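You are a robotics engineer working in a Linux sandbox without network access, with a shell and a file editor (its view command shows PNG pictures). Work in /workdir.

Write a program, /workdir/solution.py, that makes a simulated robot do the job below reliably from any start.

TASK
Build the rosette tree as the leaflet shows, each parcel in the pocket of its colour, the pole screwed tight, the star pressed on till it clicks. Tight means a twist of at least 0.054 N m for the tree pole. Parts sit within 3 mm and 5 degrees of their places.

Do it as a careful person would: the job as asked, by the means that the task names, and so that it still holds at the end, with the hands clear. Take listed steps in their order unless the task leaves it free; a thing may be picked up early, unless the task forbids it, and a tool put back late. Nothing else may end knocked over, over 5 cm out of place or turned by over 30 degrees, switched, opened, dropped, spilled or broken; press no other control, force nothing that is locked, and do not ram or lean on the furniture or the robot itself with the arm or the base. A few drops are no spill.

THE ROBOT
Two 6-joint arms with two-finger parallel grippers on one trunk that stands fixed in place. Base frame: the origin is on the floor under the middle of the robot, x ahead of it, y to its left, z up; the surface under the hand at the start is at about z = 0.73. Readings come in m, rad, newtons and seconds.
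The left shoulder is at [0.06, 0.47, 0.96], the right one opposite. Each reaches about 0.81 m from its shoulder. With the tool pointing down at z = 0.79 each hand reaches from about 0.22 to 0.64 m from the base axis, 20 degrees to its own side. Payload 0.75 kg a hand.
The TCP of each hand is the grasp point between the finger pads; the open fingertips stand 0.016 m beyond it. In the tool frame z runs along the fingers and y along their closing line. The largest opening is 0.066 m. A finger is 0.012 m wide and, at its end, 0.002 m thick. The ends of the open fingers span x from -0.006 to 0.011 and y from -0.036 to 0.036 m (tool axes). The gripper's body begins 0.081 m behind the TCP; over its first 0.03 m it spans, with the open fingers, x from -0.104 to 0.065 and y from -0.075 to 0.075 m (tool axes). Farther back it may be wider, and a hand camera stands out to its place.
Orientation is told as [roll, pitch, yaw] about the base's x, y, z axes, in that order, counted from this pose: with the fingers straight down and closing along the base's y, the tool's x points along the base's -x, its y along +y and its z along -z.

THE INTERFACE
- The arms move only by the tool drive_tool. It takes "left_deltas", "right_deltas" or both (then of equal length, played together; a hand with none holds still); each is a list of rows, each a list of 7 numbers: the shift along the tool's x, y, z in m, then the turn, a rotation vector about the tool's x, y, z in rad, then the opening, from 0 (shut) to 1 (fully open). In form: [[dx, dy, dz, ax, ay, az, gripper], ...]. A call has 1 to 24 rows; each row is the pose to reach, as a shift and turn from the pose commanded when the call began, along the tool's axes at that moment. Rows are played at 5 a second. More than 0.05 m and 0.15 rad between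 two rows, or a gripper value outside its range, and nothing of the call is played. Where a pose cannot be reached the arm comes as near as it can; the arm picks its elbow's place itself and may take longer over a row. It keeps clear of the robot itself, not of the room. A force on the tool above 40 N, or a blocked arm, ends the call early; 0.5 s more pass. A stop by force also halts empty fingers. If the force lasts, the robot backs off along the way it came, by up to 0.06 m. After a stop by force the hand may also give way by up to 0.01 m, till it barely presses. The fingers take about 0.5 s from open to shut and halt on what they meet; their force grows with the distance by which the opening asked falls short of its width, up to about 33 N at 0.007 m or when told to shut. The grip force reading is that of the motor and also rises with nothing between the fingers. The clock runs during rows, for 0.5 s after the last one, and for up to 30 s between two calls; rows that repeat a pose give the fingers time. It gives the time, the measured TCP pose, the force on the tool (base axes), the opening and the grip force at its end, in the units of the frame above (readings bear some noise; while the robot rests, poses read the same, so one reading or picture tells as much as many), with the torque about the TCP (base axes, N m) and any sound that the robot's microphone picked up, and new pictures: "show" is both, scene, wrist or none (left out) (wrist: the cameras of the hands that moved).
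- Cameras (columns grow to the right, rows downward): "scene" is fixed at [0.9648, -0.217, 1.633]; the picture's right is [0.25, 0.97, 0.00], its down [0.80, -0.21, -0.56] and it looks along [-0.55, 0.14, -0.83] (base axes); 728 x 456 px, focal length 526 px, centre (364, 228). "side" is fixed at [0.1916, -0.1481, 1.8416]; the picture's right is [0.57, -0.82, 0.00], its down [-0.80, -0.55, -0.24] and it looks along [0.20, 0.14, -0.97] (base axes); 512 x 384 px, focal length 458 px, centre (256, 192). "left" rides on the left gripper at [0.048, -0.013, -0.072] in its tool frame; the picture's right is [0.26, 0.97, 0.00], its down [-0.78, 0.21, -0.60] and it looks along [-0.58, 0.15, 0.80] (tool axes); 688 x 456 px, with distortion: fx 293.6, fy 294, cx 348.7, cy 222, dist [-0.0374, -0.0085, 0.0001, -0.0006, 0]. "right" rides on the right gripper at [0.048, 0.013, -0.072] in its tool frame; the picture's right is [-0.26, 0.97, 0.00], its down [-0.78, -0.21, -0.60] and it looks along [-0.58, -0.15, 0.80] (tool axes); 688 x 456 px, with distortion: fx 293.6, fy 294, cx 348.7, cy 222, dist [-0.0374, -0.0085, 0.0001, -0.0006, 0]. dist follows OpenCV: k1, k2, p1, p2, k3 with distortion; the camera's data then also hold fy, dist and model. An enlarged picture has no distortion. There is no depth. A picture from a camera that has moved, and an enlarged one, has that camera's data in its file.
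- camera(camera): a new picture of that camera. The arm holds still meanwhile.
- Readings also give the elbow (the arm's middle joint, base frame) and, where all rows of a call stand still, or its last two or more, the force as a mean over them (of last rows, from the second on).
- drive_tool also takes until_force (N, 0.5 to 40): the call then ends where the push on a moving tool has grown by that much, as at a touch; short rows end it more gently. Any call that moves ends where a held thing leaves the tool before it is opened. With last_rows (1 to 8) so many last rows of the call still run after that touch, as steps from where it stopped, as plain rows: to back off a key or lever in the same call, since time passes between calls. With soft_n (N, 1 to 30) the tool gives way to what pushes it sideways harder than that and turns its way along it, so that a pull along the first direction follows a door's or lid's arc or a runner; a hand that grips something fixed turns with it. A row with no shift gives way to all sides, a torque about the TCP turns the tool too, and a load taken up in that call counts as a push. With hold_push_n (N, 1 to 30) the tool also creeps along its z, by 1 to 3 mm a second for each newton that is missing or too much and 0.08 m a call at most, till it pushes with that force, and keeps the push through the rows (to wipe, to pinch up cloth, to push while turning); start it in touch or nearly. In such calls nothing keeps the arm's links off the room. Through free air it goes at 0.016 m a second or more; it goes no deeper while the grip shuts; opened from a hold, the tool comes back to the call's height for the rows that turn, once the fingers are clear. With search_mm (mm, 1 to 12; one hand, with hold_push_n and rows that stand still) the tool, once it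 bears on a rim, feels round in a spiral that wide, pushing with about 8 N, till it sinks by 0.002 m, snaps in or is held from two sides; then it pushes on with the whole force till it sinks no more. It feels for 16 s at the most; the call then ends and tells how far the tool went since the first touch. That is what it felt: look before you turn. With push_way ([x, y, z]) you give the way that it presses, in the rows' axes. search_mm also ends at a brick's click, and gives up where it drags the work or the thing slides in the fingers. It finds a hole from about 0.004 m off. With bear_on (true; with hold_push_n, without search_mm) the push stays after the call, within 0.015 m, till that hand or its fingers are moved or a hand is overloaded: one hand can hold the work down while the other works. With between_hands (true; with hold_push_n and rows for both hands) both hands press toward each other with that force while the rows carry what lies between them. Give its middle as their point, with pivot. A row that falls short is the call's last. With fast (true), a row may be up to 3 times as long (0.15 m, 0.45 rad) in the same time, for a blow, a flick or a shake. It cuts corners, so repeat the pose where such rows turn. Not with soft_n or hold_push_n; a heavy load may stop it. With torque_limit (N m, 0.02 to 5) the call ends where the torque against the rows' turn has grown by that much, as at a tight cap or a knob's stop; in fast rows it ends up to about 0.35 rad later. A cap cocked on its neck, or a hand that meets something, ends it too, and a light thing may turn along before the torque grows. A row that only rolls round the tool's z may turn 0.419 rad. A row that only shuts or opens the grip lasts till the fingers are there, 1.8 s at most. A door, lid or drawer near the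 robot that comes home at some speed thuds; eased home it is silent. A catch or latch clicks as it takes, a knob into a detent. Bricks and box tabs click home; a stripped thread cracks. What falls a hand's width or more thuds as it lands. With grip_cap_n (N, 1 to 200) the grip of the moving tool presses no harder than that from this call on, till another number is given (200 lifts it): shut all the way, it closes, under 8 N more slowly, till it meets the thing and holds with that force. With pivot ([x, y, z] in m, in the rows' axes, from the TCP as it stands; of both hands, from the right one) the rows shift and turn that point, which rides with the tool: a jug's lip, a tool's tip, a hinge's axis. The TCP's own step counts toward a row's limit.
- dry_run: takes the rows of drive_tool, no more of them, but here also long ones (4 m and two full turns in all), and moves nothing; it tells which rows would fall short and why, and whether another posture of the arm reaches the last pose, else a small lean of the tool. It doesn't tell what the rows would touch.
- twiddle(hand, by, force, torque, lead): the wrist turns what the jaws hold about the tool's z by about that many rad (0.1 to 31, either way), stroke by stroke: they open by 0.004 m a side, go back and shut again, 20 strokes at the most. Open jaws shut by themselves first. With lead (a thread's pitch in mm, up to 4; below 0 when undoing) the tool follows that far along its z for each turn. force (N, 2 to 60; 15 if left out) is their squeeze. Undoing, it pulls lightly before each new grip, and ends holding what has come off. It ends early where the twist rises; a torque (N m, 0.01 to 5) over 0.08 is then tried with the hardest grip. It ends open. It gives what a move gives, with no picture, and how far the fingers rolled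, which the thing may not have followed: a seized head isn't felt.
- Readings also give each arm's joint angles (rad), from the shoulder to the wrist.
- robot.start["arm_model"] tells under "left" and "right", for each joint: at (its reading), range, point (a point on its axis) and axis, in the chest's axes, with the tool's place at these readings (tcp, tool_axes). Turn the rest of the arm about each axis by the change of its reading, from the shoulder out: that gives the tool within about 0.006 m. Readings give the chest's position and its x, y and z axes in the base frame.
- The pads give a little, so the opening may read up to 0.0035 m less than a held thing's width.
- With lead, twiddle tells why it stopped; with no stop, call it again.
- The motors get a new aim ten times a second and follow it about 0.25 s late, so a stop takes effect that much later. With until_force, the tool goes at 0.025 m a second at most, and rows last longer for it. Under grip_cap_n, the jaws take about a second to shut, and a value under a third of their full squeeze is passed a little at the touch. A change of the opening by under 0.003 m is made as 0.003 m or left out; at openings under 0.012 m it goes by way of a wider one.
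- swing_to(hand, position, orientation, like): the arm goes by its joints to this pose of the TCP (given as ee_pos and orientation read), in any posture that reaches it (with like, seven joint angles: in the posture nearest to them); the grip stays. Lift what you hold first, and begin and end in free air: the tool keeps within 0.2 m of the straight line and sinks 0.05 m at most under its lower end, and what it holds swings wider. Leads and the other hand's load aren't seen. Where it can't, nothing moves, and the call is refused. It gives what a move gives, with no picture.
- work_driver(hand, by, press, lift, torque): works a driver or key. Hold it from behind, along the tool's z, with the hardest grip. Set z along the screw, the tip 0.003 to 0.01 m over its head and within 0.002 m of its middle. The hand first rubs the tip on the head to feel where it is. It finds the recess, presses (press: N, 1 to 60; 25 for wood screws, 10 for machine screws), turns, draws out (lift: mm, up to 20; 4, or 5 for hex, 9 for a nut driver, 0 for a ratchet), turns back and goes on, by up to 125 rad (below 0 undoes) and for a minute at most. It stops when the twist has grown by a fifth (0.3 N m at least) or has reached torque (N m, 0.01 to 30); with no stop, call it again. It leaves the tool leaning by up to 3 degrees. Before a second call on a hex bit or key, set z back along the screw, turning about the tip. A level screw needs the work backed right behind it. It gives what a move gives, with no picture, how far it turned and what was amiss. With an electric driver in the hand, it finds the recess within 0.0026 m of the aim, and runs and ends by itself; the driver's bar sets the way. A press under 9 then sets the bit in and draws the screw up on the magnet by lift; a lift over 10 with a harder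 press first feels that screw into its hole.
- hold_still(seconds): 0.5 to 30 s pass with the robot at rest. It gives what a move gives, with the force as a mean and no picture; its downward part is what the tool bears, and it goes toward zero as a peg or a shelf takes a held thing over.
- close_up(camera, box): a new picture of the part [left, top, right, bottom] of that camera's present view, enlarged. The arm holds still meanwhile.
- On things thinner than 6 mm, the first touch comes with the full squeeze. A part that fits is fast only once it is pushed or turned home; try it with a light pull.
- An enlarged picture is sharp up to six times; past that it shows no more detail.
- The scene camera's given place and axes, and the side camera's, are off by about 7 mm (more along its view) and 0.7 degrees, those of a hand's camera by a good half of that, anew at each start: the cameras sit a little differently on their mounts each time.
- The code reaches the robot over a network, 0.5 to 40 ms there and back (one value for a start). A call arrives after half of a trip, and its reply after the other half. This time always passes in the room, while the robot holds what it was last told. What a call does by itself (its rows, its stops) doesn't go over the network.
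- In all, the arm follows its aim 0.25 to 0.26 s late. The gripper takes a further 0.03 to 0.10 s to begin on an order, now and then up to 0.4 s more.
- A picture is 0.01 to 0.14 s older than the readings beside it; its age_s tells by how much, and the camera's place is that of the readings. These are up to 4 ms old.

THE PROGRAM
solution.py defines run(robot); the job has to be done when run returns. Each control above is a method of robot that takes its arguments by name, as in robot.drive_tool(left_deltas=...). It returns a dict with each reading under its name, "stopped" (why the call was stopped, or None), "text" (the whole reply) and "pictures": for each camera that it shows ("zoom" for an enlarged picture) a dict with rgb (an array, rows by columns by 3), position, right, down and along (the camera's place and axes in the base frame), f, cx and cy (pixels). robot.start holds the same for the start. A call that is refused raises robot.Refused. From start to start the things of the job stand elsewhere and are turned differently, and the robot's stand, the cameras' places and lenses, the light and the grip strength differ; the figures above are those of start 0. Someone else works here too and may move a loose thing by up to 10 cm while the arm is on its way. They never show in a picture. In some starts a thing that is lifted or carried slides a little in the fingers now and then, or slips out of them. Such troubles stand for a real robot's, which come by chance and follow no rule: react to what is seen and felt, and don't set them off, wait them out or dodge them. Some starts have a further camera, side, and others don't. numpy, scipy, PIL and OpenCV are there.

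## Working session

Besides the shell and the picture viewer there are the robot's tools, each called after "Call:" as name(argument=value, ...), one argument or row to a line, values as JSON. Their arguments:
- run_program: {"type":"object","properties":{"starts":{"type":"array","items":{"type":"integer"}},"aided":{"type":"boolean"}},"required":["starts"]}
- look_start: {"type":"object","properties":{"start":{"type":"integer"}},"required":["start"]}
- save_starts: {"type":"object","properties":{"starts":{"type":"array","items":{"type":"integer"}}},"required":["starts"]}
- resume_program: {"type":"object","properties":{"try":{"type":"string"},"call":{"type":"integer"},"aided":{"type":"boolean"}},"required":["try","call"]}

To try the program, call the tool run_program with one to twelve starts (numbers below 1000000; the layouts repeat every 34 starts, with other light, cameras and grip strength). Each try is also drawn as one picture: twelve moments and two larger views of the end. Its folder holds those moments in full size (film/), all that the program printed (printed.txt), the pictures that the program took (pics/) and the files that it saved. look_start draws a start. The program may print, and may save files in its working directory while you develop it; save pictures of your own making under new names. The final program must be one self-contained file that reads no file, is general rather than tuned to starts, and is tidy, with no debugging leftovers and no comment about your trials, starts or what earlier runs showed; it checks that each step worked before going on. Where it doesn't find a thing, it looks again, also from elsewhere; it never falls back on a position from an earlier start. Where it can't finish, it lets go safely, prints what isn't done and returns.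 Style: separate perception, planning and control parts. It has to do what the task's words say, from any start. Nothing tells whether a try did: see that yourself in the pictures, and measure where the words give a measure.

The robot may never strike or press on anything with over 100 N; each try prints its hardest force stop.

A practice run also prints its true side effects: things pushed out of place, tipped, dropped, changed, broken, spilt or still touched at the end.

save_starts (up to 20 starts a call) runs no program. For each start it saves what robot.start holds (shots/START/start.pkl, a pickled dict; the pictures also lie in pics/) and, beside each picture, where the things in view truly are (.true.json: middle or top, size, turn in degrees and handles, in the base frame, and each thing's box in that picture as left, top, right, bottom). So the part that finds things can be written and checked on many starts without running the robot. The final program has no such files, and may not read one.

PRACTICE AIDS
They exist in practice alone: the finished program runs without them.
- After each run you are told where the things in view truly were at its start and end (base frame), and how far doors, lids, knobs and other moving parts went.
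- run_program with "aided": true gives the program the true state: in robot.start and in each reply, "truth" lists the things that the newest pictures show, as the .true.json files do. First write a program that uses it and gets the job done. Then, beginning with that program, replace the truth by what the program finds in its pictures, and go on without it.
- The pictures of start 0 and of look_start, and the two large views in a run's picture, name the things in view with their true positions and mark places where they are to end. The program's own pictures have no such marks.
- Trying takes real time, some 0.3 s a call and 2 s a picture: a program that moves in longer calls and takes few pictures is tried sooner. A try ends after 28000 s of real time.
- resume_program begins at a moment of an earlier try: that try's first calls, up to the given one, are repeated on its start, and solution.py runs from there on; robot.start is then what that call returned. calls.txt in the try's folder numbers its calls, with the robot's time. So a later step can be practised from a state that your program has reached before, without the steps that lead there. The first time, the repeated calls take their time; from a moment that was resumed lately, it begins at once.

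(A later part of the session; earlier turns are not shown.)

```bash
cd /workdir && cat src/42_parts.py src/47_gauge.py src/50_plan.py src/52_sights.py
```

```text
# =============================================================================================
# The parts and where they are believed to be
# =============================================================================================

def block(half_x, half_y, low, high, corner=0):
    """A box with rounded upright edges, from millimetres: its middle, half sizes and corner radius."""
    return Pose(None, [0, 0, (low + high) / 2000]), np.array([half_x, half_y, (high - low) / 2]) / 1000, corner / 1000


def drum(radius, low, high):
    return block(radius, radius, low, high, radius)


def turned_rests(rotation, height, period):
    return [(rot_z(a) @ rotation, height) for a in np.arange(0, period - 0.01, np.pi / 12)]


class Grasp:
    """The tool's pose in a part's frame, with a point between the pads on the part's axis.

    Lengths are given in millimetres. The closing fingers turn a `skew` away, which leaves the grasp
    `firm`. A grasp that is not `exact` only serves to shift a part.
    """

    def __init__(self, cost, width, lean, pad, height, turn=None, skew=0):
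        R = tool_axes(0, lean)
        self.pose = Pose(rot_z(skew)) @ (turn or Pose()) @ Pose(R, (UP * height - R @ [pad[0], 1, pad[1]]) / 1000)
        self.cost, self.width, self.lean = cost + 5 * abs(skew), width * (1 + 0.7 * abs(skew)) / 1000, lean
        self.firm = Grasp(cost, width, lean, pad, height) if skew else self
        self.exact = not (turn or skew)


LEAN_COSTS = {0.92: 0, 0.78: 0, 0.65: 0.3, 1.05: 0.5, 1.25: 1, 1.5: 1, 0.5: 0.5, 0.3: 0.5, 0.1: 0.7,
              -0.15: 1, -0.45: 2, -0.7: 3, -0.85: 3}


def tip_grasps(depth):
    return [Grasp(cost, 22, lean, (3.5 + 3 * math.sin(lean), 12.3), -depth) for lean, cost in LEAN_COSTS.items()]


class Part:
    """A loose part, with the pose in which it is believed to be and how far that may be off.

    middle:   the point on its axis that is seen as its middle from above
    rests:    its ways to lie on a level surface, each a rotation and the height of the middle
    wobble:   how far it may tilt from those
    turns:    in how many ways round its axis it looks the same
    blocks:   the room that it takes
    height:   by how much it makes the tree grow
    tip:      the point that meets its seat, or the pole, first
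    squeeze:  the grip that it bears, in newtons
    sight:    the radius round the fingertips that a close picture of it takes in
    """

    wobble, turns, size, sight = 0.004, 24, "", 0.02

    def __init__(self, colour):
        self.colour, self.name = colour, f"{self.size} {colour} {self.kind}".strip()
        self.pose, self.spread, self.placed = None, None, False

    @property
    def centre(self):
        return self.pose.apply([0, 0, self.middle])

    @property
    def tip(self):
        return -self.height * UP

    def blocks_at(self, pose):
        return [(pose, shape) for shape in self.blocks]

    def alike(self, pose):
        return [pose @ Pose(rot_z(2 * np.pi * k / self.turns)) for k in range(self.turns)]


class Parcel(Part):
    kind, solid, blocks, turns = "parcel", PARCEL, [block(13, 13, -24, 0)], 4
    radius, middle, height, squeeze, sight = 0.013, -0.012, 0.024, 8, 0.028
    rests = turned_rests(np.eye(3), 0.012, np.pi / 2)
    grasps = [Grasp(cost + more, 26, lean, (4, 10), -depth, skew=skew)
              for lean, cost in {0.35: 0, 0.6: 0.3, 0.1: 0.5, 0.8: 1, 0.95: 1.5, -0.25: 1.5, -0.55: 3}.items()
              for depth, more in [(6, 0), (2, 1)] for skew in (0, -0.2, 0.2, -0.4, 0.4)]


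class Pole(Part):
    kind, solid, blocks, wobble = "pole", POLE, [drum(5, -236.5, 0)], 0.04
    radius, middle, height, squeeze, sight = 0.005, -0.22, POLE_LENGTH, 15, 0.13
    rests, tip = [(np.eye(3), 0.017)], -(POLE_LENGTH + STUD_LENGTH) * UP
    grasps = [Grasp(cost + more, 14, lean, (3.5, 6), -depth)
              for lean, cost in [(1.4, 0), (1.2, 1)] for depth, more in [(105, 0), (60, 1)]]


class Trunk(Part):
    kind, solid, blocks = "trunk", TRUNK, [drum(13, -50, 0)]
    radius, middle, height, squeeze, sight = 0.013, -0.025, 0.05, 14, 0.045
    rests = [(np.eye(3), 0.025)] + turned_rests(rot_y(np.pi / 2), 0.013, np.pi)
    grasps = [Grasp(cost, 26, lean, (3.5, 8), -10) for lean, cost in LEAN_COSTS.items()]


class Bead(Part):
    kind, solid, blocks = "bead", BEAD, [drum(11, -10, 0)]
    radius, middle, height, squeeze = 0.010, -0.005, 0.01, 8
    rests, grasps = [(np.eye(3), 0.005)], tip_grasps(4.5)


class Rosette(Part):
    kind, middle, height, squeeze, grasps = "rosette", -0.017, 0.015, 1, tip_grasps(5.8)

    def __init__(self, rank):
        self.size = ["giant", "huge", "large", "medium", "small", "little", "tiny"][rank]
        super().__init__(["green", "cream"][rank % 2])
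        radius, foot = 68 - 7.2 * rank, 24 - 0.6 * rank
        self.solid, self.blocks = rosette_solid(radius, foot), [drum(11, -15, 0), drum(radius, -foot, -11)]
        self.radius, self.rests = radius / 1000, [(np.eye(3), foot / 1000 + self.middle)]


class Star(Part):
    kind, solid, turns, wobble, tip = "star", STAR, 2, 0.1, np.zeros(3)
    blocks = [drum(10, 0, 16), block(4, 15, 6, 28), block(4, 8, 28, 52)]
    radius, middle, height, squeeze, sight = 0.013, 0.008, 0.0135, 14, 0.042
    rests = turned_rests(rot_y(np.pi / 2 + 0.14), 0.0108, 2 * np.pi) + turned_rests(np.eye(3), 0.008, np.pi)
    grasps = [Grasp(cost + more + abs(spin), 29, lean, (3, 9), height,
                    Pose().turned(rot_exp([spin, 0, 0]), UP * 0.027) if spin else None)
              for lean, cost in {1.4: 0, 1.57: 0.3, 1.15: 1, -1.4: 1, -1.57: 1.3, -1.15: 2}.items()
              for height, more in [(14, 0), (19, 0.5)] for spin in (0, 0.8 * np.pi, -0.8 * np.pi)]


class Scene:
    """The workplace: the mat's corners, the leaflet, base, cup and small posts, and the parts in order."""

    def __init__(self):
        self.mat = self.leaflet = self.base = self.cup = None
        self.posts, self.pole = [], Pole("wooden")
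        self.parts = [Parcel(colour) for colour, _ in POCKETS] + [self.pole, Trunk("brown")]
        for rank in range(7):
            self.parts += [Rosette(rank), Bead("red") if rank < 6 else Star("gold")]

    @property
    def mat_top(self):
        return self.base.p[2] - BASE_HEIGHT

    def loose(self):
        return [part for part in self.parts if not part.placed]

    def beyond_mat(self, point):
        """How far a point lies outside the mat, and the way out across the nearest edge."""
        outside = np.r_[self.mat[0] - point[:2], point[:2] - self.mat[1]]
        return outside.max(), level([np.pi, -np.pi / 2, 0, np.pi / 2][outside.argmax()])

    def resting_poses(self, part, xy):
        """The ways in which a part can lie at a place, flat or leaning on the mat's edge, with their spreads."""
        (beyond, out), step, slack = self.beyond_mat(xy), MAT - TABLE, 0.004
        tilts = np.linspace(1.0, math.asin(min(0.8, step / (2 * part.radius))), 100)
        for rotation, height in part.rests:
            ways = [(0.0, 0.0)] * int(beyond < slack) + [(-step, 0.0)] * int(beyond > part.radius - slack)
            overhangs = step / np.tan(tilts) - part.radius * np.cos(tilts) + height * np.sin(tilts)
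            if -slack < beyond < overhangs[-1] + slack:
                leaning = np.interp(beyond + slack * np.array([-1, 0, 1]), np.maximum.accumulate(overhangs), tilts)
                ways += [(part.radius * math.sin(tilt) - step, tilt) for tilt in leaning]
            for foot, tilt in ways:
                R, wobble = rot_exp(np.cross(UP, out) * tilt) @ rotation, part.wobble + tilt ** 2 / 2
                yield (Pose(R, np.r_[xy, self.mat_top + foot + height * math.cos(tilt)] - R[:, 2] * part.middle),
                       [0.006, 0.006, 0.003, wobble, wobble, 0.3])

    def seats(self, part):
        """The poses in which a part is where it belongs."""
        if part.kind == "parcel":
            pockets = [self.base @ Pose(None, floor + UP * part.height) for colour, floor in POCKETS if colour == part.colour]
            return [pocket for pocket in pockets
                    if all(other.pose.gap(pocket)[0] > 0.03 for other in self.parts if other.placed)]
        if part.kind == "pole":
            return [self.base @ Pose(None, UP * POLE_LENGTH)]
        grown = sum(other.height for other in self.parts[self.parts.index(self.pole) + 1:] if other.placed)
        depth = part.height if part.kind == "star" else POLE_LENGTH - grown - part.height
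        return [Pose(rot_between(self.base.R[:, 2], self.pole.pose.R[:, 2]) @ self.base.R, self.pole.pose.apply(-UP * depth))]

    def screens(self):
        """The tall things that hide others."""
        return [(LEAFLET, self.leaflet)] + [(part.solid, part.pose) for part in self.parts if part.placed]

    def others(self, but):
        """All the parts that may hide one of them."""
        return [(part.solid, part.pose) for part in self.parts if part.pose and part is not but]

    def ground(self):
        """The table, the mat and the deck on which the robot's arms stand, as blocks with their frames."""
        half = (self.mat[1] - self.mat[0]) * 500
        return [(Pose(None, [0.6, 0, self.mat_top + TABLE - MAT]), block(1000, 1500, -200, 0)),
                (Pose(None, np.r_[self.mat.mean(0), self.mat_top]), block(*half, -200, 0)),
                (Pose(None, [-0.11, 0, 0.845]), block(300, 1000, -300, 0))]

    def tree(self):
        """The base in its fence and what has been put on it."""
        return [(self.base, block(*size)) for size in [(60, 60, -30, 0), (70, 28, -30, -10), (28, 70, -30, -10)]] + [
            shape for part in self.parts if part.placed for shape in part.blocks_at(part.pose)]

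    def things(self, but=None):
        """All else that stands on the table."""
        fixed = [(self.leaflet @ Pose(None, [0.05, 0, 0]), block(50, 218, 0, 335))]
        fixed += [(post, drum(4, -20, 0)) for post in self.posts] + [(self.cup, drum(15, -32, 0))] * bool(self.cup)
        return fixed + [shape for part in self.loose() if part.pose and part is not but for shape in part.blocks_at(part.pose)]
# =============================================================================================
# Perception: measuring things from close by
# =============================================================================================

def sight_axes(view, point):
    """The line of sight to a point, and the level and the rising direction square to it."""
    ray = unit(point - view.pose.p)
    side = unit(np.cross(UP, ray))
    return np.array([ray, side, np.cross(ray, side)])


def gauge(solid, views, pose, spread, reach, screens=()):
    """Fits a solid to close views, seeking it across the first line of sight and then along it."""
    ray, side, rise = sight_axes(views[0], pose.apply(solid.quads.mean((0, 1))))
    steep = ray[2] < -0.35
    axes = np.array([side, np.cross(side, UP) if steep else rise])
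    fit = Fit(solid, views[:1], pose, spread, screens=screens).search(reach, reach / 8, axes).refine()
    if len(views) > 1:
        fit = Fit(solid, views, fit.pose, spread, screens=screens).search(0.006, 0.0007, np.array([ray, side])).refine()
    return fit


def gauge_held(solid, view, pose, screens=()):
    """Fits a solid between the fingers. It may have slid down or tipped, but hardly come nearer."""
    ray, side, rise = sight_axes(view, view.tool.p)
    closing = view.tool.R[:, 1]
    shifts = 0.003 ** 2 * np.outer(UP, UP) + 0.0007 ** 2 * (np.eye(3) - np.outer(ray, ray)) + 0.00015 ** 2 * np.eye(3)
    turns = 0.1 ** 2 * np.outer(closing, closing) + 0.03 ** 2 * np.eye(3)
    prior = np.linalg.inv(np.block([[shifts, np.zeros((3, 3))], [np.zeros((3, 3)), turns]]))
    return Fit(solid, [view], pose, prior, screens=screens).search(0.005, 0.0006, np.array([side, UP])).refine()
# =============================================================================================
# Planning: free room and routes
# =============================================================================================

class Room:
    """Blocks to keep clear of, each given with its frame."""

    def __init__(self, blocks):
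        poses = [frame @ middle for frame, (middle, _, _) in blocks]
        self.R, self.p = np.array([pose.R for pose in poses]), np.array([pose.p for pose in poses])
        self.half, self.corner = (np.array([shape[k] for _, shape in blocks]) for k in (1, 2))

    def distances(self, points, which=slice(None)):
        corner = self.corner[which, None]
        x, y, z = np.moveaxis(np.abs((points - self.p[which, None]) @ self.R[which]) - self.half[which, None], 2, 0)
        x, y = x + corner, y + corner
        side = np.hypot(np.maximum(x, 0), np.maximum(y, 0)) + np.minimum(np.maximum(x, y), 0) - corner
        return np.hypot(np.maximum(side, 0), np.maximum(z, 0)) + np.minimum(np.maximum(side, z), 0)

    def clearance(self, balls):
        """The least distance of any ball, given as place and radius, from any block."""
        rough = (self.distances(balls[::17, :3]) - balls[::17, 3]).min(1)
        return (self.distances(balls[:, :3], rough < rough.min() + 0.035) - balls[:, 3]).min()


class Figure:
    """An arm's hand at some opening, with its load, as balls that grow with their distance from the fingertips."""

    def __init__(self, arm, opening, loaded=False):
        self.arm = arm
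        points = [arm.body, fingers(opening).cloud(0.006)]
        if loaded and arm.part:
            points.append(arm.hold.apply(arm.part.solid.cloud(0.009)))
        points = np.concatenate(points)
        self.balls = np.c_[points, 0.035 * np.maximum(np.linalg.norm(points - [0, 0, 0.012], axis=1) - 0.025, 0)]

    def at(self, q):
        elbow, wrist, tool, _ = self.arm.links.chain(q)
        forearm = np.c_[np.linspace(wrist, elbow, 18), np.full(18, 0.04)]
        return np.r_[forearm, np.c_[tool.apply(self.balls[:, :3]), self.balls[:, 3]]]


def arm_blocks(arm, q):
    """An arm as an obstacle for the other one."""
    elbow, wrist, tool, _ = arm.links.chain(q)
    return [(tool, block(35, 60, -75, 17, 25)), (tool @ Pose(None, [-0.024, 0, 0]), block(90, 75, -230, -70, 30)),
            (Pose(rot_between(UP, unit(elbow - wrist)), wrist), drum(45, -30, 330))]


def joint_runs(links, poses):
    """The joint angles along some poses, for each posture of the wrist that gets through them all."""
    for roll in (0.0, np.pi):
        run = [np.full(6, roll)]
        for pose in poses:
            run.append(links.inverse(pose, run[-1]))
            if run[-1] is None:
                return
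        run = np.array(run[1:])
        if links.within_limits(run) and (np.abs(np.diff(run, axis=0)) < 1).all():
            yield run


def posture_cost(links, run):
    """Grows as the arm nears its full stretch or the wrist its straight pose, where it moves badly."""
    stretch = np.linalg.norm(np.array([links.chain(q)[1] for q in run]) - links.shoulder, axis=1).max()
    bend = np.abs(run[:, 4]).min() * (np.ptp(np.sign(run[:, 4])) == 0)
    if stretch > 0.598 or bend < 0.12:
        return np.inf
    return (max(0, stretch - 0.56) / 0.022) ** 2 + (max(0, 0.5 - bend) / 0.2) ** 2 + 0.05 * (run[0, 3] ** 2 + run[0, 5] ** 2)


def route(figure, room, start, goal):
    """Joint waypoints from one posture to another that keep clear of the room."""
    links, lever = figure.arm.links, np.array([0.6, 0.6, 0.45, 0.2, 0.3, 0.13])
    stops = [start, goal]
    for q in (start, goal):
        tool = links.forward(q)
        shifts = [up * UP - back * level(q[0]) for up, back in [(0.05, 0), (0.12, 0.02), (0.22, 0.06), (0.03, 0.08), (0.1, 0.16)]]
        stops += [links.inverse(tool.shifted(shift), q) for shift in shifts] + [np.r_[q[0], -0.55, 1.7, q[3:]]]
    stops = stops[:2] + [q for q in stops[2:] if q is not None and links.within_limits(q)]
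    spare = [room.clearance(figure.at(q)) for q in stops[:2]]

    def length(a, b):
        return np.linalg.norm((b - a) * lever)

    @functools.cache
    def free(i, j):
        gone, whole = 0.0, length(stops[i], stops[j]) + 1e-9
        while gone < whole:
            q = stops[i] + (stops[j] - stops[i]) * gone / whole
            need = min(0.02, *(min(c, 0.7 * c) - 0.001 + 0.12 * length(q, end) for c, end in zip(spare, stops)))
            clear = room.clearance(figure.at(q))
            if clear < need:
                return False
            gone += max(0.006, 0.6 * (clear - need))
        return True

    ways = [(0, *middle, 1) for count in range(4) for middle in itertools.permutations(range(2, len(stops)), count)]
    costs = np.array([[length(a, b) + 0.05 for a in stops] for b in stops])
    for way in sorted(ways, key=lambda way: costs[way[:-1], way[1:]].sum()):
        if all(free(i, j) for i, j in zip(way, way[1:])):
            return [stops[i] for i in way[1:]]
    raise Trouble(f"no free route for the {figure.arm.side} arm")
# =============================================================================================
# Planning: where to look from
# =============================================================================================

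SURVEY = [(0.30, 0.42, 1.02, 0.0, -0.25), (0.42, 0.54, 0.98, -0.2, 0.0), (0.54, 0.42, 1.06, 0.1, 0.0),
          (0.42, 0.42, 0.98, 0.5, 0.0), (0.42, 0.30, 0.92, 1.1, 0.3), (0.35, 0.25, 0.87, 0.6, 0.2),
          (0.23, 0.30, 0.98, 0.0, -0.3), (0.33, 0.22, 0.98, 0.2, -0.2), (0.28, 0.00, 0.93, 0.9, 0.1),
          (0.36, 0.05, 0.95, 0.1, 0.15), (0.40, 0.12, 0.90, 0.9, 0.6), (0.40, 0.20, 1.02, 0.2, 0.8),
          (0.50, 0.20, 1.07, 0.3, 0.1), (0.50, 0.10, 1.07, 0.7, 0.4), (0.58, 0.32, 1.07, 0.4, 0.15)]
PARKED = (0.25, 0.5, 1.1, 0.0, 0.3)


def posture(arm, x, outward, z, inward, lean):
    """An arm's joints for a pose that is given for either side alike."""
    side = np.sign(arm.links.shoulder[1])
    return arm.links.inverse(Pose(tool_axes(-side * inward, lean), [x, side * outward, z]))


def poses_around(tool, backs, sides, ups):
    """A tool's pose, shifted by millimetres away from where its camera looks, sideways and up."""
    side = tool.R[:, 1]
    axes = np.array([np.cross(UP, side), side, UP]) / 1000
    return [tool.shifted(np.array(shift) @ axes) for shift in itertools.product(backs, sides, ups)]


def poses_facing(point, headings):
    """Tool poses that point at a place from some way off."""
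    return [backed_off(Pose(tool_axes(heading, lean), point), distance)
            for heading, lean, distance in itertools.product(headings, (0.45, 0.75, 1.0), (0.07, 0.12, 0.18))]


def insight(arm, tool, solid, pose, screens):
    """What a picture taken at a tool pose would tell about a solid's place, as an information matrix."""
    camera = arm.camera_at(tool)
    points = pose.apply(solid.outline(pose.inverse().apply(camera.pose.p), 0.003)[0])
    screens = [*screens, (fingers(arm.width), tool)] + ([(arm.part.solid, tool @ arm.hold)] if arm.part else [])
    ray = points.mean(0) - camera.pose.p
    return in_sight(camera, points, screens, 15).mean() ** 3 * (np.eye(3) - np.outer(unit(ray), unit(ray))) / (ray @ ray)


def vantages(arm, room, tools, near, target, screens, last=None):
    """The joints for the two tool poses that together show a target, a solid with its pose, best.

    With a `last` pose from which it will be seen in any case, only one more is chosen.
    """
    figure, options = Figure(arm, arm.width, loaded=True), []
    for tool in tools:
        q = arm.links.inverse(tool, near)
        if q is not None and arm.links.within_limits(q) and posture_cost(arm.links, q[None]) < 6:
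            told = insight(arm, tool, *target, screens)
            if np.trace(told) > 8 and room.clearance(figure.at(q)) > 0.01:
                options.append((told, [q]))
    pairs = itertools.product(options, [(insight(arm, last, *target, screens), [])]) if last else itertools.combinations(options, 2)
    best = max(pairs, key=lambda pair: np.linalg.eigvalsh(pair[0][0] + pair[1][0])[0], default=None)
    if not best:
        raise Trouble(f"the {arm.side} arm finds no place to look from")
    return best[0][1] + best[1][1]
```

```bash
cd /workdir && cat src/55_choose.py src/45_finder.py src/35_fit.py; cat dev/devtools.py tmp/gv.py
```

```text
# =============================================================================================
# Planning: which hand takes and puts a part, and how
# =============================================================================================

Run = collections.namedtuple("Run", "cost arm grasp opening poses joints")
Run.__doc__ = "A way for the tool through some poses that has been found reachable and free."
Errand = collections.namedtuple("Errand", "cost part take spot")
Errand.__doc__ = "A part to take, and the pose to put it down in, or None if it goes to its seat."

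HOVER, BACK_OFF, WIDE_GAP, NARROW_GAP = 0.06, 0.055, 0.014, 0.008


def cheapest(options):
    return min(filter(None, options), key=lambda option: option.cost, default=None)


def backed_off(tool, distance=BACK_OFF):
    return tool.shifted(-distance * tool.R[:, 2])


def best_run(arm, grasp, candidates, near, apart, gap=WIDE_GAP):
    """The best of some lists of poses; the hand may graze the blocks `near` and shuns those `apart`."""
    rated = [Run(posture_cost(arm.links, joints), arm, grasp, grasp.width + gap, poses, joints)
             for poses in candidates for joints in joint_runs(arm.links, poses)]
    figure, near, apart, best = Figure(arm, grasp.width + gap), Room(near), Room(apart), None
    for run in sorted(rated, key=lambda run: run.cost):
        if run.cost >= (best.cost if best else 20):
            break
        least = 0.02
        for balls in map(figure.at, run.joints[::-1]):
            least = min(least, apart.clearance(balls))
            if least < 0.001 or near.clearance(balls) < -0.0025:
                break
        else:
            best = cheapest([best, run._replace(cost=run.cost + ((0.02 - least) / 0.012) ** 4)])
    return best


class Planner:
    RELAY_COST = 4

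    def __init__(self, scene, arms):
        self.scene, self.arms = scene, arms

    def other(self, arm):
        return next(other for other in self.arms if other is not arm)

    def room(self, arm, more=()):
        """All that an arm has to keep clear of."""
        scene, other = self.scene, self.other(arm)
        load = other.part.blocks_at(other.pose @ other.hold) if other.part else []
        return Room([*scene.ground(), *scene.tree(), *scene.things(), *arm_blocks(other, other.q), *load, *more])

    def take(self, arm, part, grasp, lying):
        """The best way down to a part that lies, or is to lie, in some pose."""
        scene, tools = self.scene, [pose @ grasp.pose for pose in part.alike(lying)]
        if part.kind == "pole":
            candidates = [[backed_off(tool), tool.shifted(UP * HOVER), tool] for tool in tools]
        else:
            candidates = [[tool.shifted(UP * HOVER * share) for share in (1, 0.35, 0)] for tool in tools]
        near, apart = scene.ground() + part.blocks_at(lying), scene.tree() + scene.things(part)
        for gap, cost in [(WIDE_GAP, grasp.cost), (NARROW_GAP, grasp.cost + 2)]:
            run = best_run(arm, grasp, candidates, near, apart, gap)
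            if run:
                return run._replace(cost=run.cost + cost)

    def put(self, arm, part, grasp, hold):
        """The best way to bring a part to its seat and to leave it; `hold` is its pose in the tool's frame."""
        scene, candidates = self.scene, []
        if part.kind == "pole":
            return self.stroke(arm, grasp, hold)
        for seat in scene.seats(part):
            rise = 0.04 if part.kind == "parcel" else scene.pole.pose.p[2] - seat.p[2] + part.height + 0.025
            for tool in (pose @ hold.inverse() for pose in part.alike(seat)):
                candidates.append([tool.shifted(seat.R[:, 2] * rise * share) for share in (1, 0.6, 0.3, 0)] + [backed_off(tool)])
        return best_run(arm, grasp, candidates, scene.ground() + scene.tree(), scene.things(part))

    def stroke(self, arm, grasp, hold):
        """The longest good clockwise turn of the hand round the standing pole."""
        scene, pole = self.scene, self.scene.pole
        tools = [pose @ hold.inverse() for pose in pole.alike(scene.seats(pole)[0])][::-1] * 2
        for count in range(7, 2, -1):
            candidates = [[tools[k].shifted(UP * 0.04)] + tools[k:k + count] for k in range(pole.turns)]
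            run = best_run(arm, grasp, candidates, scene.ground(), scene.tree() + scene.things(pole))
            if run and run.cost < 15 - 1.5 * count:
                return run._replace(cost=run.cost + 1.5 * (7 - count))

    def seating_costs(self, part):
        """What it costs to seat a part, for each arm and grasp with which that can be done."""
        return {(arm, grasp): run.cost for arm in self.arms for grasp in part.grasps
                if grasp.exact and (run := self.put(arm, part, grasp, grasp.pose.inverse()))}

    def direct(self, part, lying, costs):
        """The best way to take a part so that it can go straight to its seat."""
        best = None
        for (arm, grasp), cost in sorted(costs.items(), key=lambda item: item[1] + item[0][1].cost):
            if not best or cost + grasp.cost < best.cost:
                take = self.take(arm, part, grasp, lying)
                best = cheapest([best, take and Errand(take.cost + cost, part, take, None)])
        return best

    def spots(self, part):
        """Poses in which a part can lie on free mat before the tree, those with most room first."""
        scene = self.scene
        low, high = scene.mat + np.array([[1], [-1]]) * (0.03 if part.kind == "rosette" else 0.05)
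        grid = np.mgrid[low[0]:high[0]:0.015, low[1]:high[1]:0.015].reshape(2, -1).T
        grid = grid[(grid[:, 0] < scene.base.p[0]) & (np.linalg.norm(grid - scene.base.p[:2], axis=1) > 0.13)]
        points = np.c_[grid, np.full(len(grid), scene.mat_top + 0.004)]
        size = np.linalg.norm(part.solid.quads - [0, 0, part.middle], axis=2).max()
        spare = Room(scene.tree() + scene.things(part)).distances(points).min(0) - size
        while spare.max(initial=0) > 0.004:
            point = points[np.minimum(spare, 0.04).argmax()]
            spare[np.linalg.norm(points - point, axis=1) < 0.04] = 0
            yield from (Pose(R, point + UP * (height - 0.004) - R[:, 2] * part.middle)
                        for R, height in part.rests[::4] if height == part.rests[0][1])

    def relay(self, part, costs, limit=np.inf, takes=None):
        """The best way to shift a part to a spot from which it can be taken for its seat."""
        takes = takes or [self.take(arm, part, grasp, part.pose) for arm in self.arms for grasp in part.grasps]
        takes, best = sorted(filter(None, takes), key=lambda run: run.cost)[:5], None
        for count, spot in enumerate(self.spots(part) if takes else ()):
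            if limit < self.RELAY_COST + takes[0].cost + count / 8:
                break
            onward = self.direct(part, spot, costs)
            for take in takes if onward else ():
                cost = self.RELAY_COST + take.cost + onward.cost
                down = cost < limit and self.take(take.arm, part, take.grasp.firm, spot)
                if down and cost + down.cost - down.grasp.cost < limit:
                    limit = cost + down.cost - down.grasp.cost
                    best = Errand(limit, part, take, spot)
        return best

    def errand(self, wanted):
        """The best errand that brings on a part like the wanted one, or None."""
        parts = [part for part in self.scene.loose() if part.name == wanted.name and part.pose]
        costs = self.seating_costs(wanted)
        best = cheapest(self.direct(part, part.pose, costs) for part in parts)
        for part in parts if wanted.kind != "pole" else ():
            if not best or best.cost > 2 * self.RELAY_COST:
                best = cheapest([best, self.relay(part, costs, best.cost if best else np.inf)])
        return best

    def rescue(self):
        """An errand that shifts a part now which the growing tree would put out of reach, or None."""
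        loose = self.scene.loose()
        poses, hard = [part.pose for part in loose], []
        for wanted in loose:
            errand = self.errand(wanted)
            part = errand.part if errand else next(part for part in self.scene.loose() if part.name == wanted.name)
            if part.pose and part.kind != "pole" and (not errand or errand.cost > 3 * self.RELAY_COST):
                hard.append((part, self.seating_costs(part), errand.cost - self.RELAY_COST if errand else np.inf))
            part.pose, part.placed = self.scene.seats(part)[0], True
        for part, pose in zip(loose, poses):
            part.pose, part.placed = pose, False
        return next(filter(None, (self.relay(*case) for case in hard)), None)
# =============================================================================================
# Perception: finding things
# =============================================================================================

def find_leaflet(points):
    """The pose of the middle of the leaflet's foot, from the many features on its sloping face."""
    points = points[(points[:, 2] > MAT + 0.05) & (points[:, 0] > 0.5) & (points[:, 0] < 0.95)]
    if len(points) < 30:
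        raise Trouble("the leaflet is not in sight")
    trios = points[np.random.default_rng(0).integers(len(points), size=(200, 3))]
    normals = unit(np.cross(trios[:, 1] - trios[:, 0], trios[:, 2] - trios[:, 0]) + 1e-12)
    near = np.abs(points @ normals.T - (trios[:, 0] * normals).sum(1)) < 0.003
    face = points[near[:, near.sum(0).argmax()]]
    middle = face.mean(0)
    behind = np.linalg.svd(face - middle, full_matrices=False)[2][2]
    behind *= -np.sign(behind[2])
    across = unit(np.cross(UP, behind))
    upward = np.cross(behind, across)
    middle += across * np.percentile((face - middle) @ across, [0.5, 99.5]).mean()
    return Pose(np.c_[behind, across, upward], middle - upward * (middle[2] - MAT) / upward[2])


def best_fit(solid, views, guesses, reach, screens=()):
    """The best supported fit of a solid that starts from one of several poses with their spreads."""
    fits = [Fit(solid, views, pose, spread, 0.002, screens).search(reach, 0.002) for pose, spread in guesses]
    fits = sorted(fits, key=lambda fit: -fit.score)[:4]
    return max((fit.refine((0.003, 0.002, 0.0012, 0.0008)) for fit in fits), key=lambda fit: fit.support)


class Finder:
    """Finds things in a set of wide pictures: by colour on maps first, then by their edges."""

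    ORDER = ["rosette", "star", "parcel", "trunk", "bead", "pole"]

    def __init__(self, scene, views, casts, screens):
        self.scene, self.layers, self.screens = scene, [], screens
        for view in views:
            logarithm = np.log(view.rgb.astype(np.float32) + 6) - casts[view.side]
            logarithm -= np.percentile(logarithm[::4, ::4].mean(2)[clear_share(view)[::4, ::4] > 0], 70)
            self.layers.append((view, logarithm, clear_share(view, screens)))
        self.lowest, self.low, self.high = (TopView(self.layers, height) for height in (0.737, 0.746, 0.758))
        self.open = (self.lowest.seen & self.high.seen).astype(np.uint8)

    def views_of(self, point, count=4):
        """The views that show a point best."""
        def merit(layer):
            view, _, clear = layer
            return sample(clear, view.project(point)[None, None])[0, 0] / np.linalg.norm(point - view.pose.p)
        return [layer[0] for layer in sorted(self.layers, key=merit)[::-1][:count] if merit(layer) > 0]

    def strike_out(self, solid, pose, margin=3):
        """Keeps further finds away from the place of a known thing."""
        outline = cv2.convexHull(TopView.cell(pose.apply(solid.quads.reshape(-1, 3)))[:, ::-1].astype(np.int32))
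        cv2.fillConvexPoly(self.open, outline, 0)
        cv2.polylines(self.open, [outline], True, 0, 2 * margin)

    def peaks(self, score, least, count=12):
        """The places of the highest scores where nothing has been found yet."""
        score = np.where(self.open, score, 0)
        for _ in range(count):
            cell = np.unravel_index(score.argmax(), score.shape)
            if score[cell] < least:
                break
            yield TopView.place(cell)
            cv2.circle(score, (int(cell[1]), int(cell[0])), 12, 0, -1)

    def find_mat(self):
        """The corners of the rectangle that holds most grey and least wood."""
        grey = 1 - 2 * np.clip(self.low.share("wood") + self.low.share("brown"), 0, 1)
        grey = np.where(self.low.seen & (self.low.light > -0.45), grey, 0)
        ends = [(200, 450), (300, 900)]
        for axis in (1, 0, 1):
            running = np.cumsum(np.take(grey, range(*ends[1 - axis]), 1 - axis).sum(1 - axis))
            last = (running - np.minimum.accumulate(running)).argmax()
            ends[axis] = running[:last].argmin(), last
        return TopView.place(np.array(ends).T + 0.5)

    def find_base(self):
        """The base's pose, turned so that its pockets' colours are those of POCKETS."""
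        shares = {colour: self.high.share(colour) for colour in ("brown", "red", "blue")}
        for xy in self.peaks(cv2.blur(np.maximum.reduce(list(shares.values())), (120, 120)), 0.4):
            guesses = [(Pose(R, np.r_[xy, height]), [0.006] * 3 + [0.02, 0.02, 0.3])
                       for R, height in turned_rests(rot_z(-np.pi / 4), MAT + BASE_HEIGHT, np.pi / 2)]
            fit = best_fit(BASE, self.views_of(guesses[0][0].p, 6), guesses, 0.01)
            if fit.support > 0.5:
                def agreement(pose):
                    return sum(mean_within(shares[colour], 8)[tuple(TopView.cell(pose.apply(place)))]
                               for colour, place in POCKETS)
                return max((fit.pose @ Pose(rot_z(a)) for a in (0, np.pi / 2)), key=agreement)
        raise Trouble("the base is not in sight")

    def likeness(self, part):
        """A map of how much each cell looks like the middle of a part, and the least that counts."""
        size = part.radius * 1000
        if part.kind == "rosette":
            green = self.low.share("green")
            if part.colour == "green":
                return mean_within(green, size - 2, 14) - mean_within(green, size + 8, size + 2), 0.65
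            return self.low.spokes(size - 4, 15) - self.low.spokes(size + 3, size - 3) / 2 - mean_within(green, size), 0.3
        tint, inner, outer, least = {"parcel": (part.colour, 15, 22, 0.25), "star": ("gold", 7, 14, 0.3),
                                     "trunk": ("brown", 12, 28, 0.4), "bead": ("red", 11, 16, 0.2),
                                     "pole": ("wood", 13, 22, 0.3)}[part.kind]
        shares = [top.share(tint) for top in (self.low, self.lowest if part.kind == "bead" else self.high)]
        if part.kind == "parcel":
            shares = [cv2.morphologyEx(share, cv2.MORPH_CLOSE, np.ones((7, 7))) for share in shares]
        return np.maximum(*(mean_within(s, inner) - mean_within(s, outer + 6, outer) for s in shares)), least

    def find(self, part):
        """Sets a part's pose, or None where the pictures do not show it."""
        part.pose = None
        for xy in self.peaks(*self.likeness(part)):
            guesses = list(self.scene.resting_poses(part, xy))
            views = self.views_of(guesses[0][0].apply(part.solid.quads.mean((0, 1))))
            fit = best_fit(part.solid, views, guesses, 0.008, self.screens)
            if fit.support > (0.3 if part.kind == "rosette" else 0.42):
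                part.pose, part.spread = fit.pose, np.diag(fit.prior) ** -0.5
                return self.strike_out(part.solid, part.pose)

    def find_parts(self):
        self.strike_out(BASE, self.scene.base, 10)
        for part in sorted(self.scene.loose(), key=lambda part: self.ORDER.index(part.kind)):
            self.find(part)
        if self.scene.cup is None and self.scene.pole.pose:
            self.scene.cup = Pose(None, np.r_[self.scene.pole.centre[:2], self.scene.mat_top + 0.032])

    def find_posts(self):
        """The poses of small wooden pegs that stand on the mat."""
        wood, posts = self.low.share("wood"), []
        for xy in self.peaks(mean_within(wood, 4) - 2 * mean_within(wood, 12, 7), 0.15):
            guess = Pose(None, np.r_[xy, self.scene.mat_top + 0.009])
            fit = best_fit(POST, self.views_of(guess.p), [(guess, [0.005] * 3 + [0.004] * 3)], 0.006, self.screens)
            posts += [fit.pose] * int(fit.support > 0.6)
        return posts
# =============================================================================================
# Perception: fitting a shape's edges to pictures
# =============================================================================================

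def sample(image, pixels):
    pixels = pixels.astype(np.float32)
    return cv2.remap(image, pixels[..., 0], pixels[..., 1], cv2.INTER_LINEAR, borderMode=cv2.BORDER_REPLICATE)


def in_sight(view, points, screens, border=4):
    """Which points are in a picture and not behind any of the screens, each a solid with its pose."""
    seen = view.inside(view.project(points), border)
    for screen, place in screens:
        back = place.inverse()
        seen &= ~screen.hides(back.apply(points), back.apply(view.pose.p))
    return seen


class Edges:
    """A solid's outline in one view: pixels, their normals, and how they follow a change of pose."""

    def __init__(self, solid, pose, view, spacing, screens):
        eye = view.pose.p
        points, along = solid.outline(pose.inverse().apply(eye), spacing)
        points, along = pose.apply(points), along @ pose.R.T
        seen = in_sight(view, points, screens)
        points, along, self.pixels = points[seen], along[seen], view.project(points[seen])
        slope = (view.project(points[:, None] + 1e-5 * np.eye(3)) - self.pixels[:, None]) / 1e-5
        self.by_pose = np.concatenate([slope, np.cross((points - pose.p)[:, :, None], slope, axis=1)], 1)
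        tangent = np.einsum("ni,nij->nj", along, slope)
        self.normals = unit(tangent[:, ::-1] * [1, -1] + 1e-9)
        self.scale = view.K[0, 0] / np.linalg.norm(points - eye, axis=1)
        self.weights = np.minimum(np.linalg.norm(tangent, axis=1) / self.scale, 1)
        self.view = view

    def profiles(self, reach, count=15):
        """The strength of the picture's edges at offsets, in pixels, across the outline."""
        step = max(0.5, reach * np.median(self.scale) / count)
        image = self.view.blurred(0.8 * step)
        offsets = np.arange(-count - 1, count + 2) * step
        colours = sample(image, self.pixels[:, None] + offsets[:, None] * self.normals[:, None])
        change = colours[:, 2:] - colours[:, :-2]
        change = np.linalg.norm(change + 1.5 * (change - change.mean(2, keepdims=True)), axis=2)
        return offsets[1:-1], change, colours.mean(2)[:, 1:-1] + 25

    def find(self, reach):
        """For each point the offset of the likeliest edge, and its weight."""
        offsets, change, brightness = self.profiles(reach)
        strength = change / brightness
        strength = strength / (strength + 0.25)
        peak = (change[:, 1:-1] >= change[:, :-2]) & (change[:, 1:-1] > change[:, 2:])
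        score = (strength ** 2 * np.exp(-2 * (offsets / offsets[-1]) ** 2))[:, 1:-1] * peak
        rows, best = np.arange(len(score)), score.argmax(1) + 1
        a, b, c = (change[rows, best + k] for k in (-1, 0, 1))
        fine = np.clip(0.5 * (c - a) / np.maximum(2 * b - a - c, 1e-6), -0.5, 0.5)
        return offsets[best] + fine * (offsets[1] - offsets[0]), strength[rows, best] * peak.any(1)

    def evidence(self, changes, grain):
        """How well the outline lies on edges after each of many small changes of pose."""
        step = max(1.0, grain * np.median(self.scale))
        image = self.view.blurred(0.7 * step)
        pixels = self.pixels + np.einsum("ki,nij->knj", changes, self.by_pose)
        one, other = (sample(image, pixels + side * step * self.normals) for side in (-1, 1))
        change = one - other
        change = np.linalg.norm(change + 1.5 * (change - change.mean(2, keepdims=True)), axis=2)
        strength = change / ((one + other).mean(2) / 2 + 25)
        return (strength / (strength + 0.5) * self.view.inside(pixels)) @ self.weights


class Fit:
    """A solid's pose as found in some views; `support` is the share of its outline that is there."""

    def __init__(self, solid, views, pose, spread, spacing=0.001, screens=()):
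        """`spread` is how far the pose may be from the guess: shifts and turns in base axes."""
        self.solid, self.views, self.spacing = solid, views, spacing
        self.guess = self.pose = pose
        self.prior = np.diag(np.array(spread, float) ** -2) if np.ndim(spread) == 1 else spread
        self.screens = [[*screens, *view.screens] for view in views]
        self.support = self.score = 0.0

    def edges(self):
        found = [Edges(self.solid, self.pose, v, self.spacing, s) for v, s in zip(self.views, self.screens)]
        return [edges for edges in found if len(edges.pixels)]

    def move(self, change):
        self.pose = Pose(rot_exp(change[3:]) @ self.pose.R, self.pose.p + change[:3])

    def search(self, radius, grain, axes=np.eye(3)[:2]):
        """Tries all shifts within a radius along two axes."""
        steps = np.arange(-int(radius / grain), int(radius / grain) + 1) * grain
        shifts = np.array([s for s in itertools.product(steps, steps) if math.hypot(*s) <= radius]) @ axes
        changes, edges = np.c_[shifts, 0 * shifts], self.edges()
        if edges:
            scores = sum(e.evidence(changes, grain) for e in edges) / sum(e.weights.sum() for e in edges)
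            self.move(changes[scores.argmax()])
            self.score, self.guess = scores.max(), self.pose
        return self

    def refine(self, reaches=(0.002, 0.0012, 0.0007, 0.0005)):
        for reach in reaches:
            edges = self.edges()
            if not edges:
                break
            found = [e.find(reach) for e in edges]
            scale = np.concatenate([e.scale for e in edges])
            miss = np.concatenate([offsets for offsets, _ in found]) / scale
            strength = np.concatenate([strength for _, strength in found])
            share = np.concatenate([e.weights for e in edges])
            J = np.concatenate([np.einsum("nij,nj->ni", e.by_pose, e.normals) for e in edges]) / scale[:, None]
            drift = np.r_[self.pose.p - self.guess.p, rot_log(self.pose.R @ self.guess.R.T)]
            change, noise = np.zeros(6), np.hypot(0.0002, 1 / scale)
            for width in (0.6, 0.4, 0.3, 0.25):
                left = miss - J @ change
                weight = share * strength / noise ** 2 / (1 + (left / np.maximum(width * reach, 0.5 / scale)) ** 2) ** 2
                self.information = J.T @ (weight[:, None] * J) + self.prior
                change = np.linalg.solve(self.information, J.T @ (weight * miss) - self.prior @ drift)
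            self.move(change)
            there = (np.abs(miss - J @ change) < noise) & (strength > 0.25)
            self.support, self.length = there @ share / share.sum(), share.sum() * self.spacing
        return self
import pickle, time, os, sys
np.set_printoptions(precision=4, suppress=True, linewidth=200)
class Rec:
    """records calls"""
    def __init__(s, robot): s._r=robot; s.start=robot.start; s.Refused=robot.Refused; s.log=[]; s.n=0; s.n0=0
    def __getattr__(s, name):
        f=getattr(s._r,name)
        def call(**kw):
            r=f(**kw); s.n+=1
            with open('calls.log','a') as o:
                o.write(f"#{s.n+s.n0} {name} "+str({k:(len(v) if k.endswith('deltas') else v) for k,v in kw.items()})[:200]+' | '+' ; '.join(l for l in r.get('text','').split('\n') if not l.startswith(('left_','right_','chest')))+'\n')
            return r
        return call
def view_pack(v):
    d={k:x for k,x in v.__dict__.items() if k not in('cache','screens')}
    for k in list(d):
        if isinstance(d[k],Pose): d[k]=('pose',d[k].R,d[k].p)
    d['rgb']=cv2.imencode('.png',v.rgb)[1]
    return d
def view_unpack(d):
    v=View.__new__(View); v.__dict__.update({k:(Pose(x[1],x[2]) if isinstance(x,tuple) and len(x)==3 and isinstance(x[0],str) else x) for k,x in d.items()}); v.rgb=cv2.imdecode(d['rgb'],1); v.cache={}; v.screens=[(fingers(v.width),v.tool)] if hasattr(v,'width') else []; return v
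def save_views(name, views, **extra): pickle.dump(dict(views=[view_pack(v) for v in views], **extra), open(name,'wb'))
def load_views(name):
    d=pickle.load(open(name,'rb')); d['views']=[view_unpack(v) for v in d['views']]; return d
exec(open('tmp/pre.py').read()); exec(open('dev/harness.py').read())
def rundir(r): return sorted(glob.glob('runs/*'))[-1] if r=='last' else glob.glob(f'runs/{r}*')[0] if '_' in str(r) else glob.glob(f'runs/{int(r):03d}_*')[0]
def gauges(r):
    out={}
    with open(rundir(r)+'/gauges.pkl','rb') as f:
        while True:
            try: g=pickle.load(f); out[g['k']]=g
            except EOFError: return out
def thumb(fit,k,label,size=300,crop=True):
    im=draw(fit,k,crop,size); im=(255*(im/255.)**0.7).astype(np.uint8); cv2.putText(im,label,(3,12),0,0.4,(0,255,255)); return im
if sys.argv[0].endswith('gv.py'):
    # usage: gv.py run cols size ks...
    G=gauges(sys.argv[1]); ims=[]
    ks=[k for a in sys.argv[4:] for k in (range(int(a.split('-')[0]),int(a.split('-')[-1])+1) if a[0].isdigit() else [k for k in G if a in G[k]['name']]) if k in G]
    for k in ks:
        f=G[k]['fit']
        for j in range(len(f.views)): ims.append(thumb(f,j,G[k]['name'].replace('check_','')+' %.2f'%f.support,int(sys.argv[3]),not os.environ.get('FULL')))
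    grid(ims,int(sys.argv[2]))
```

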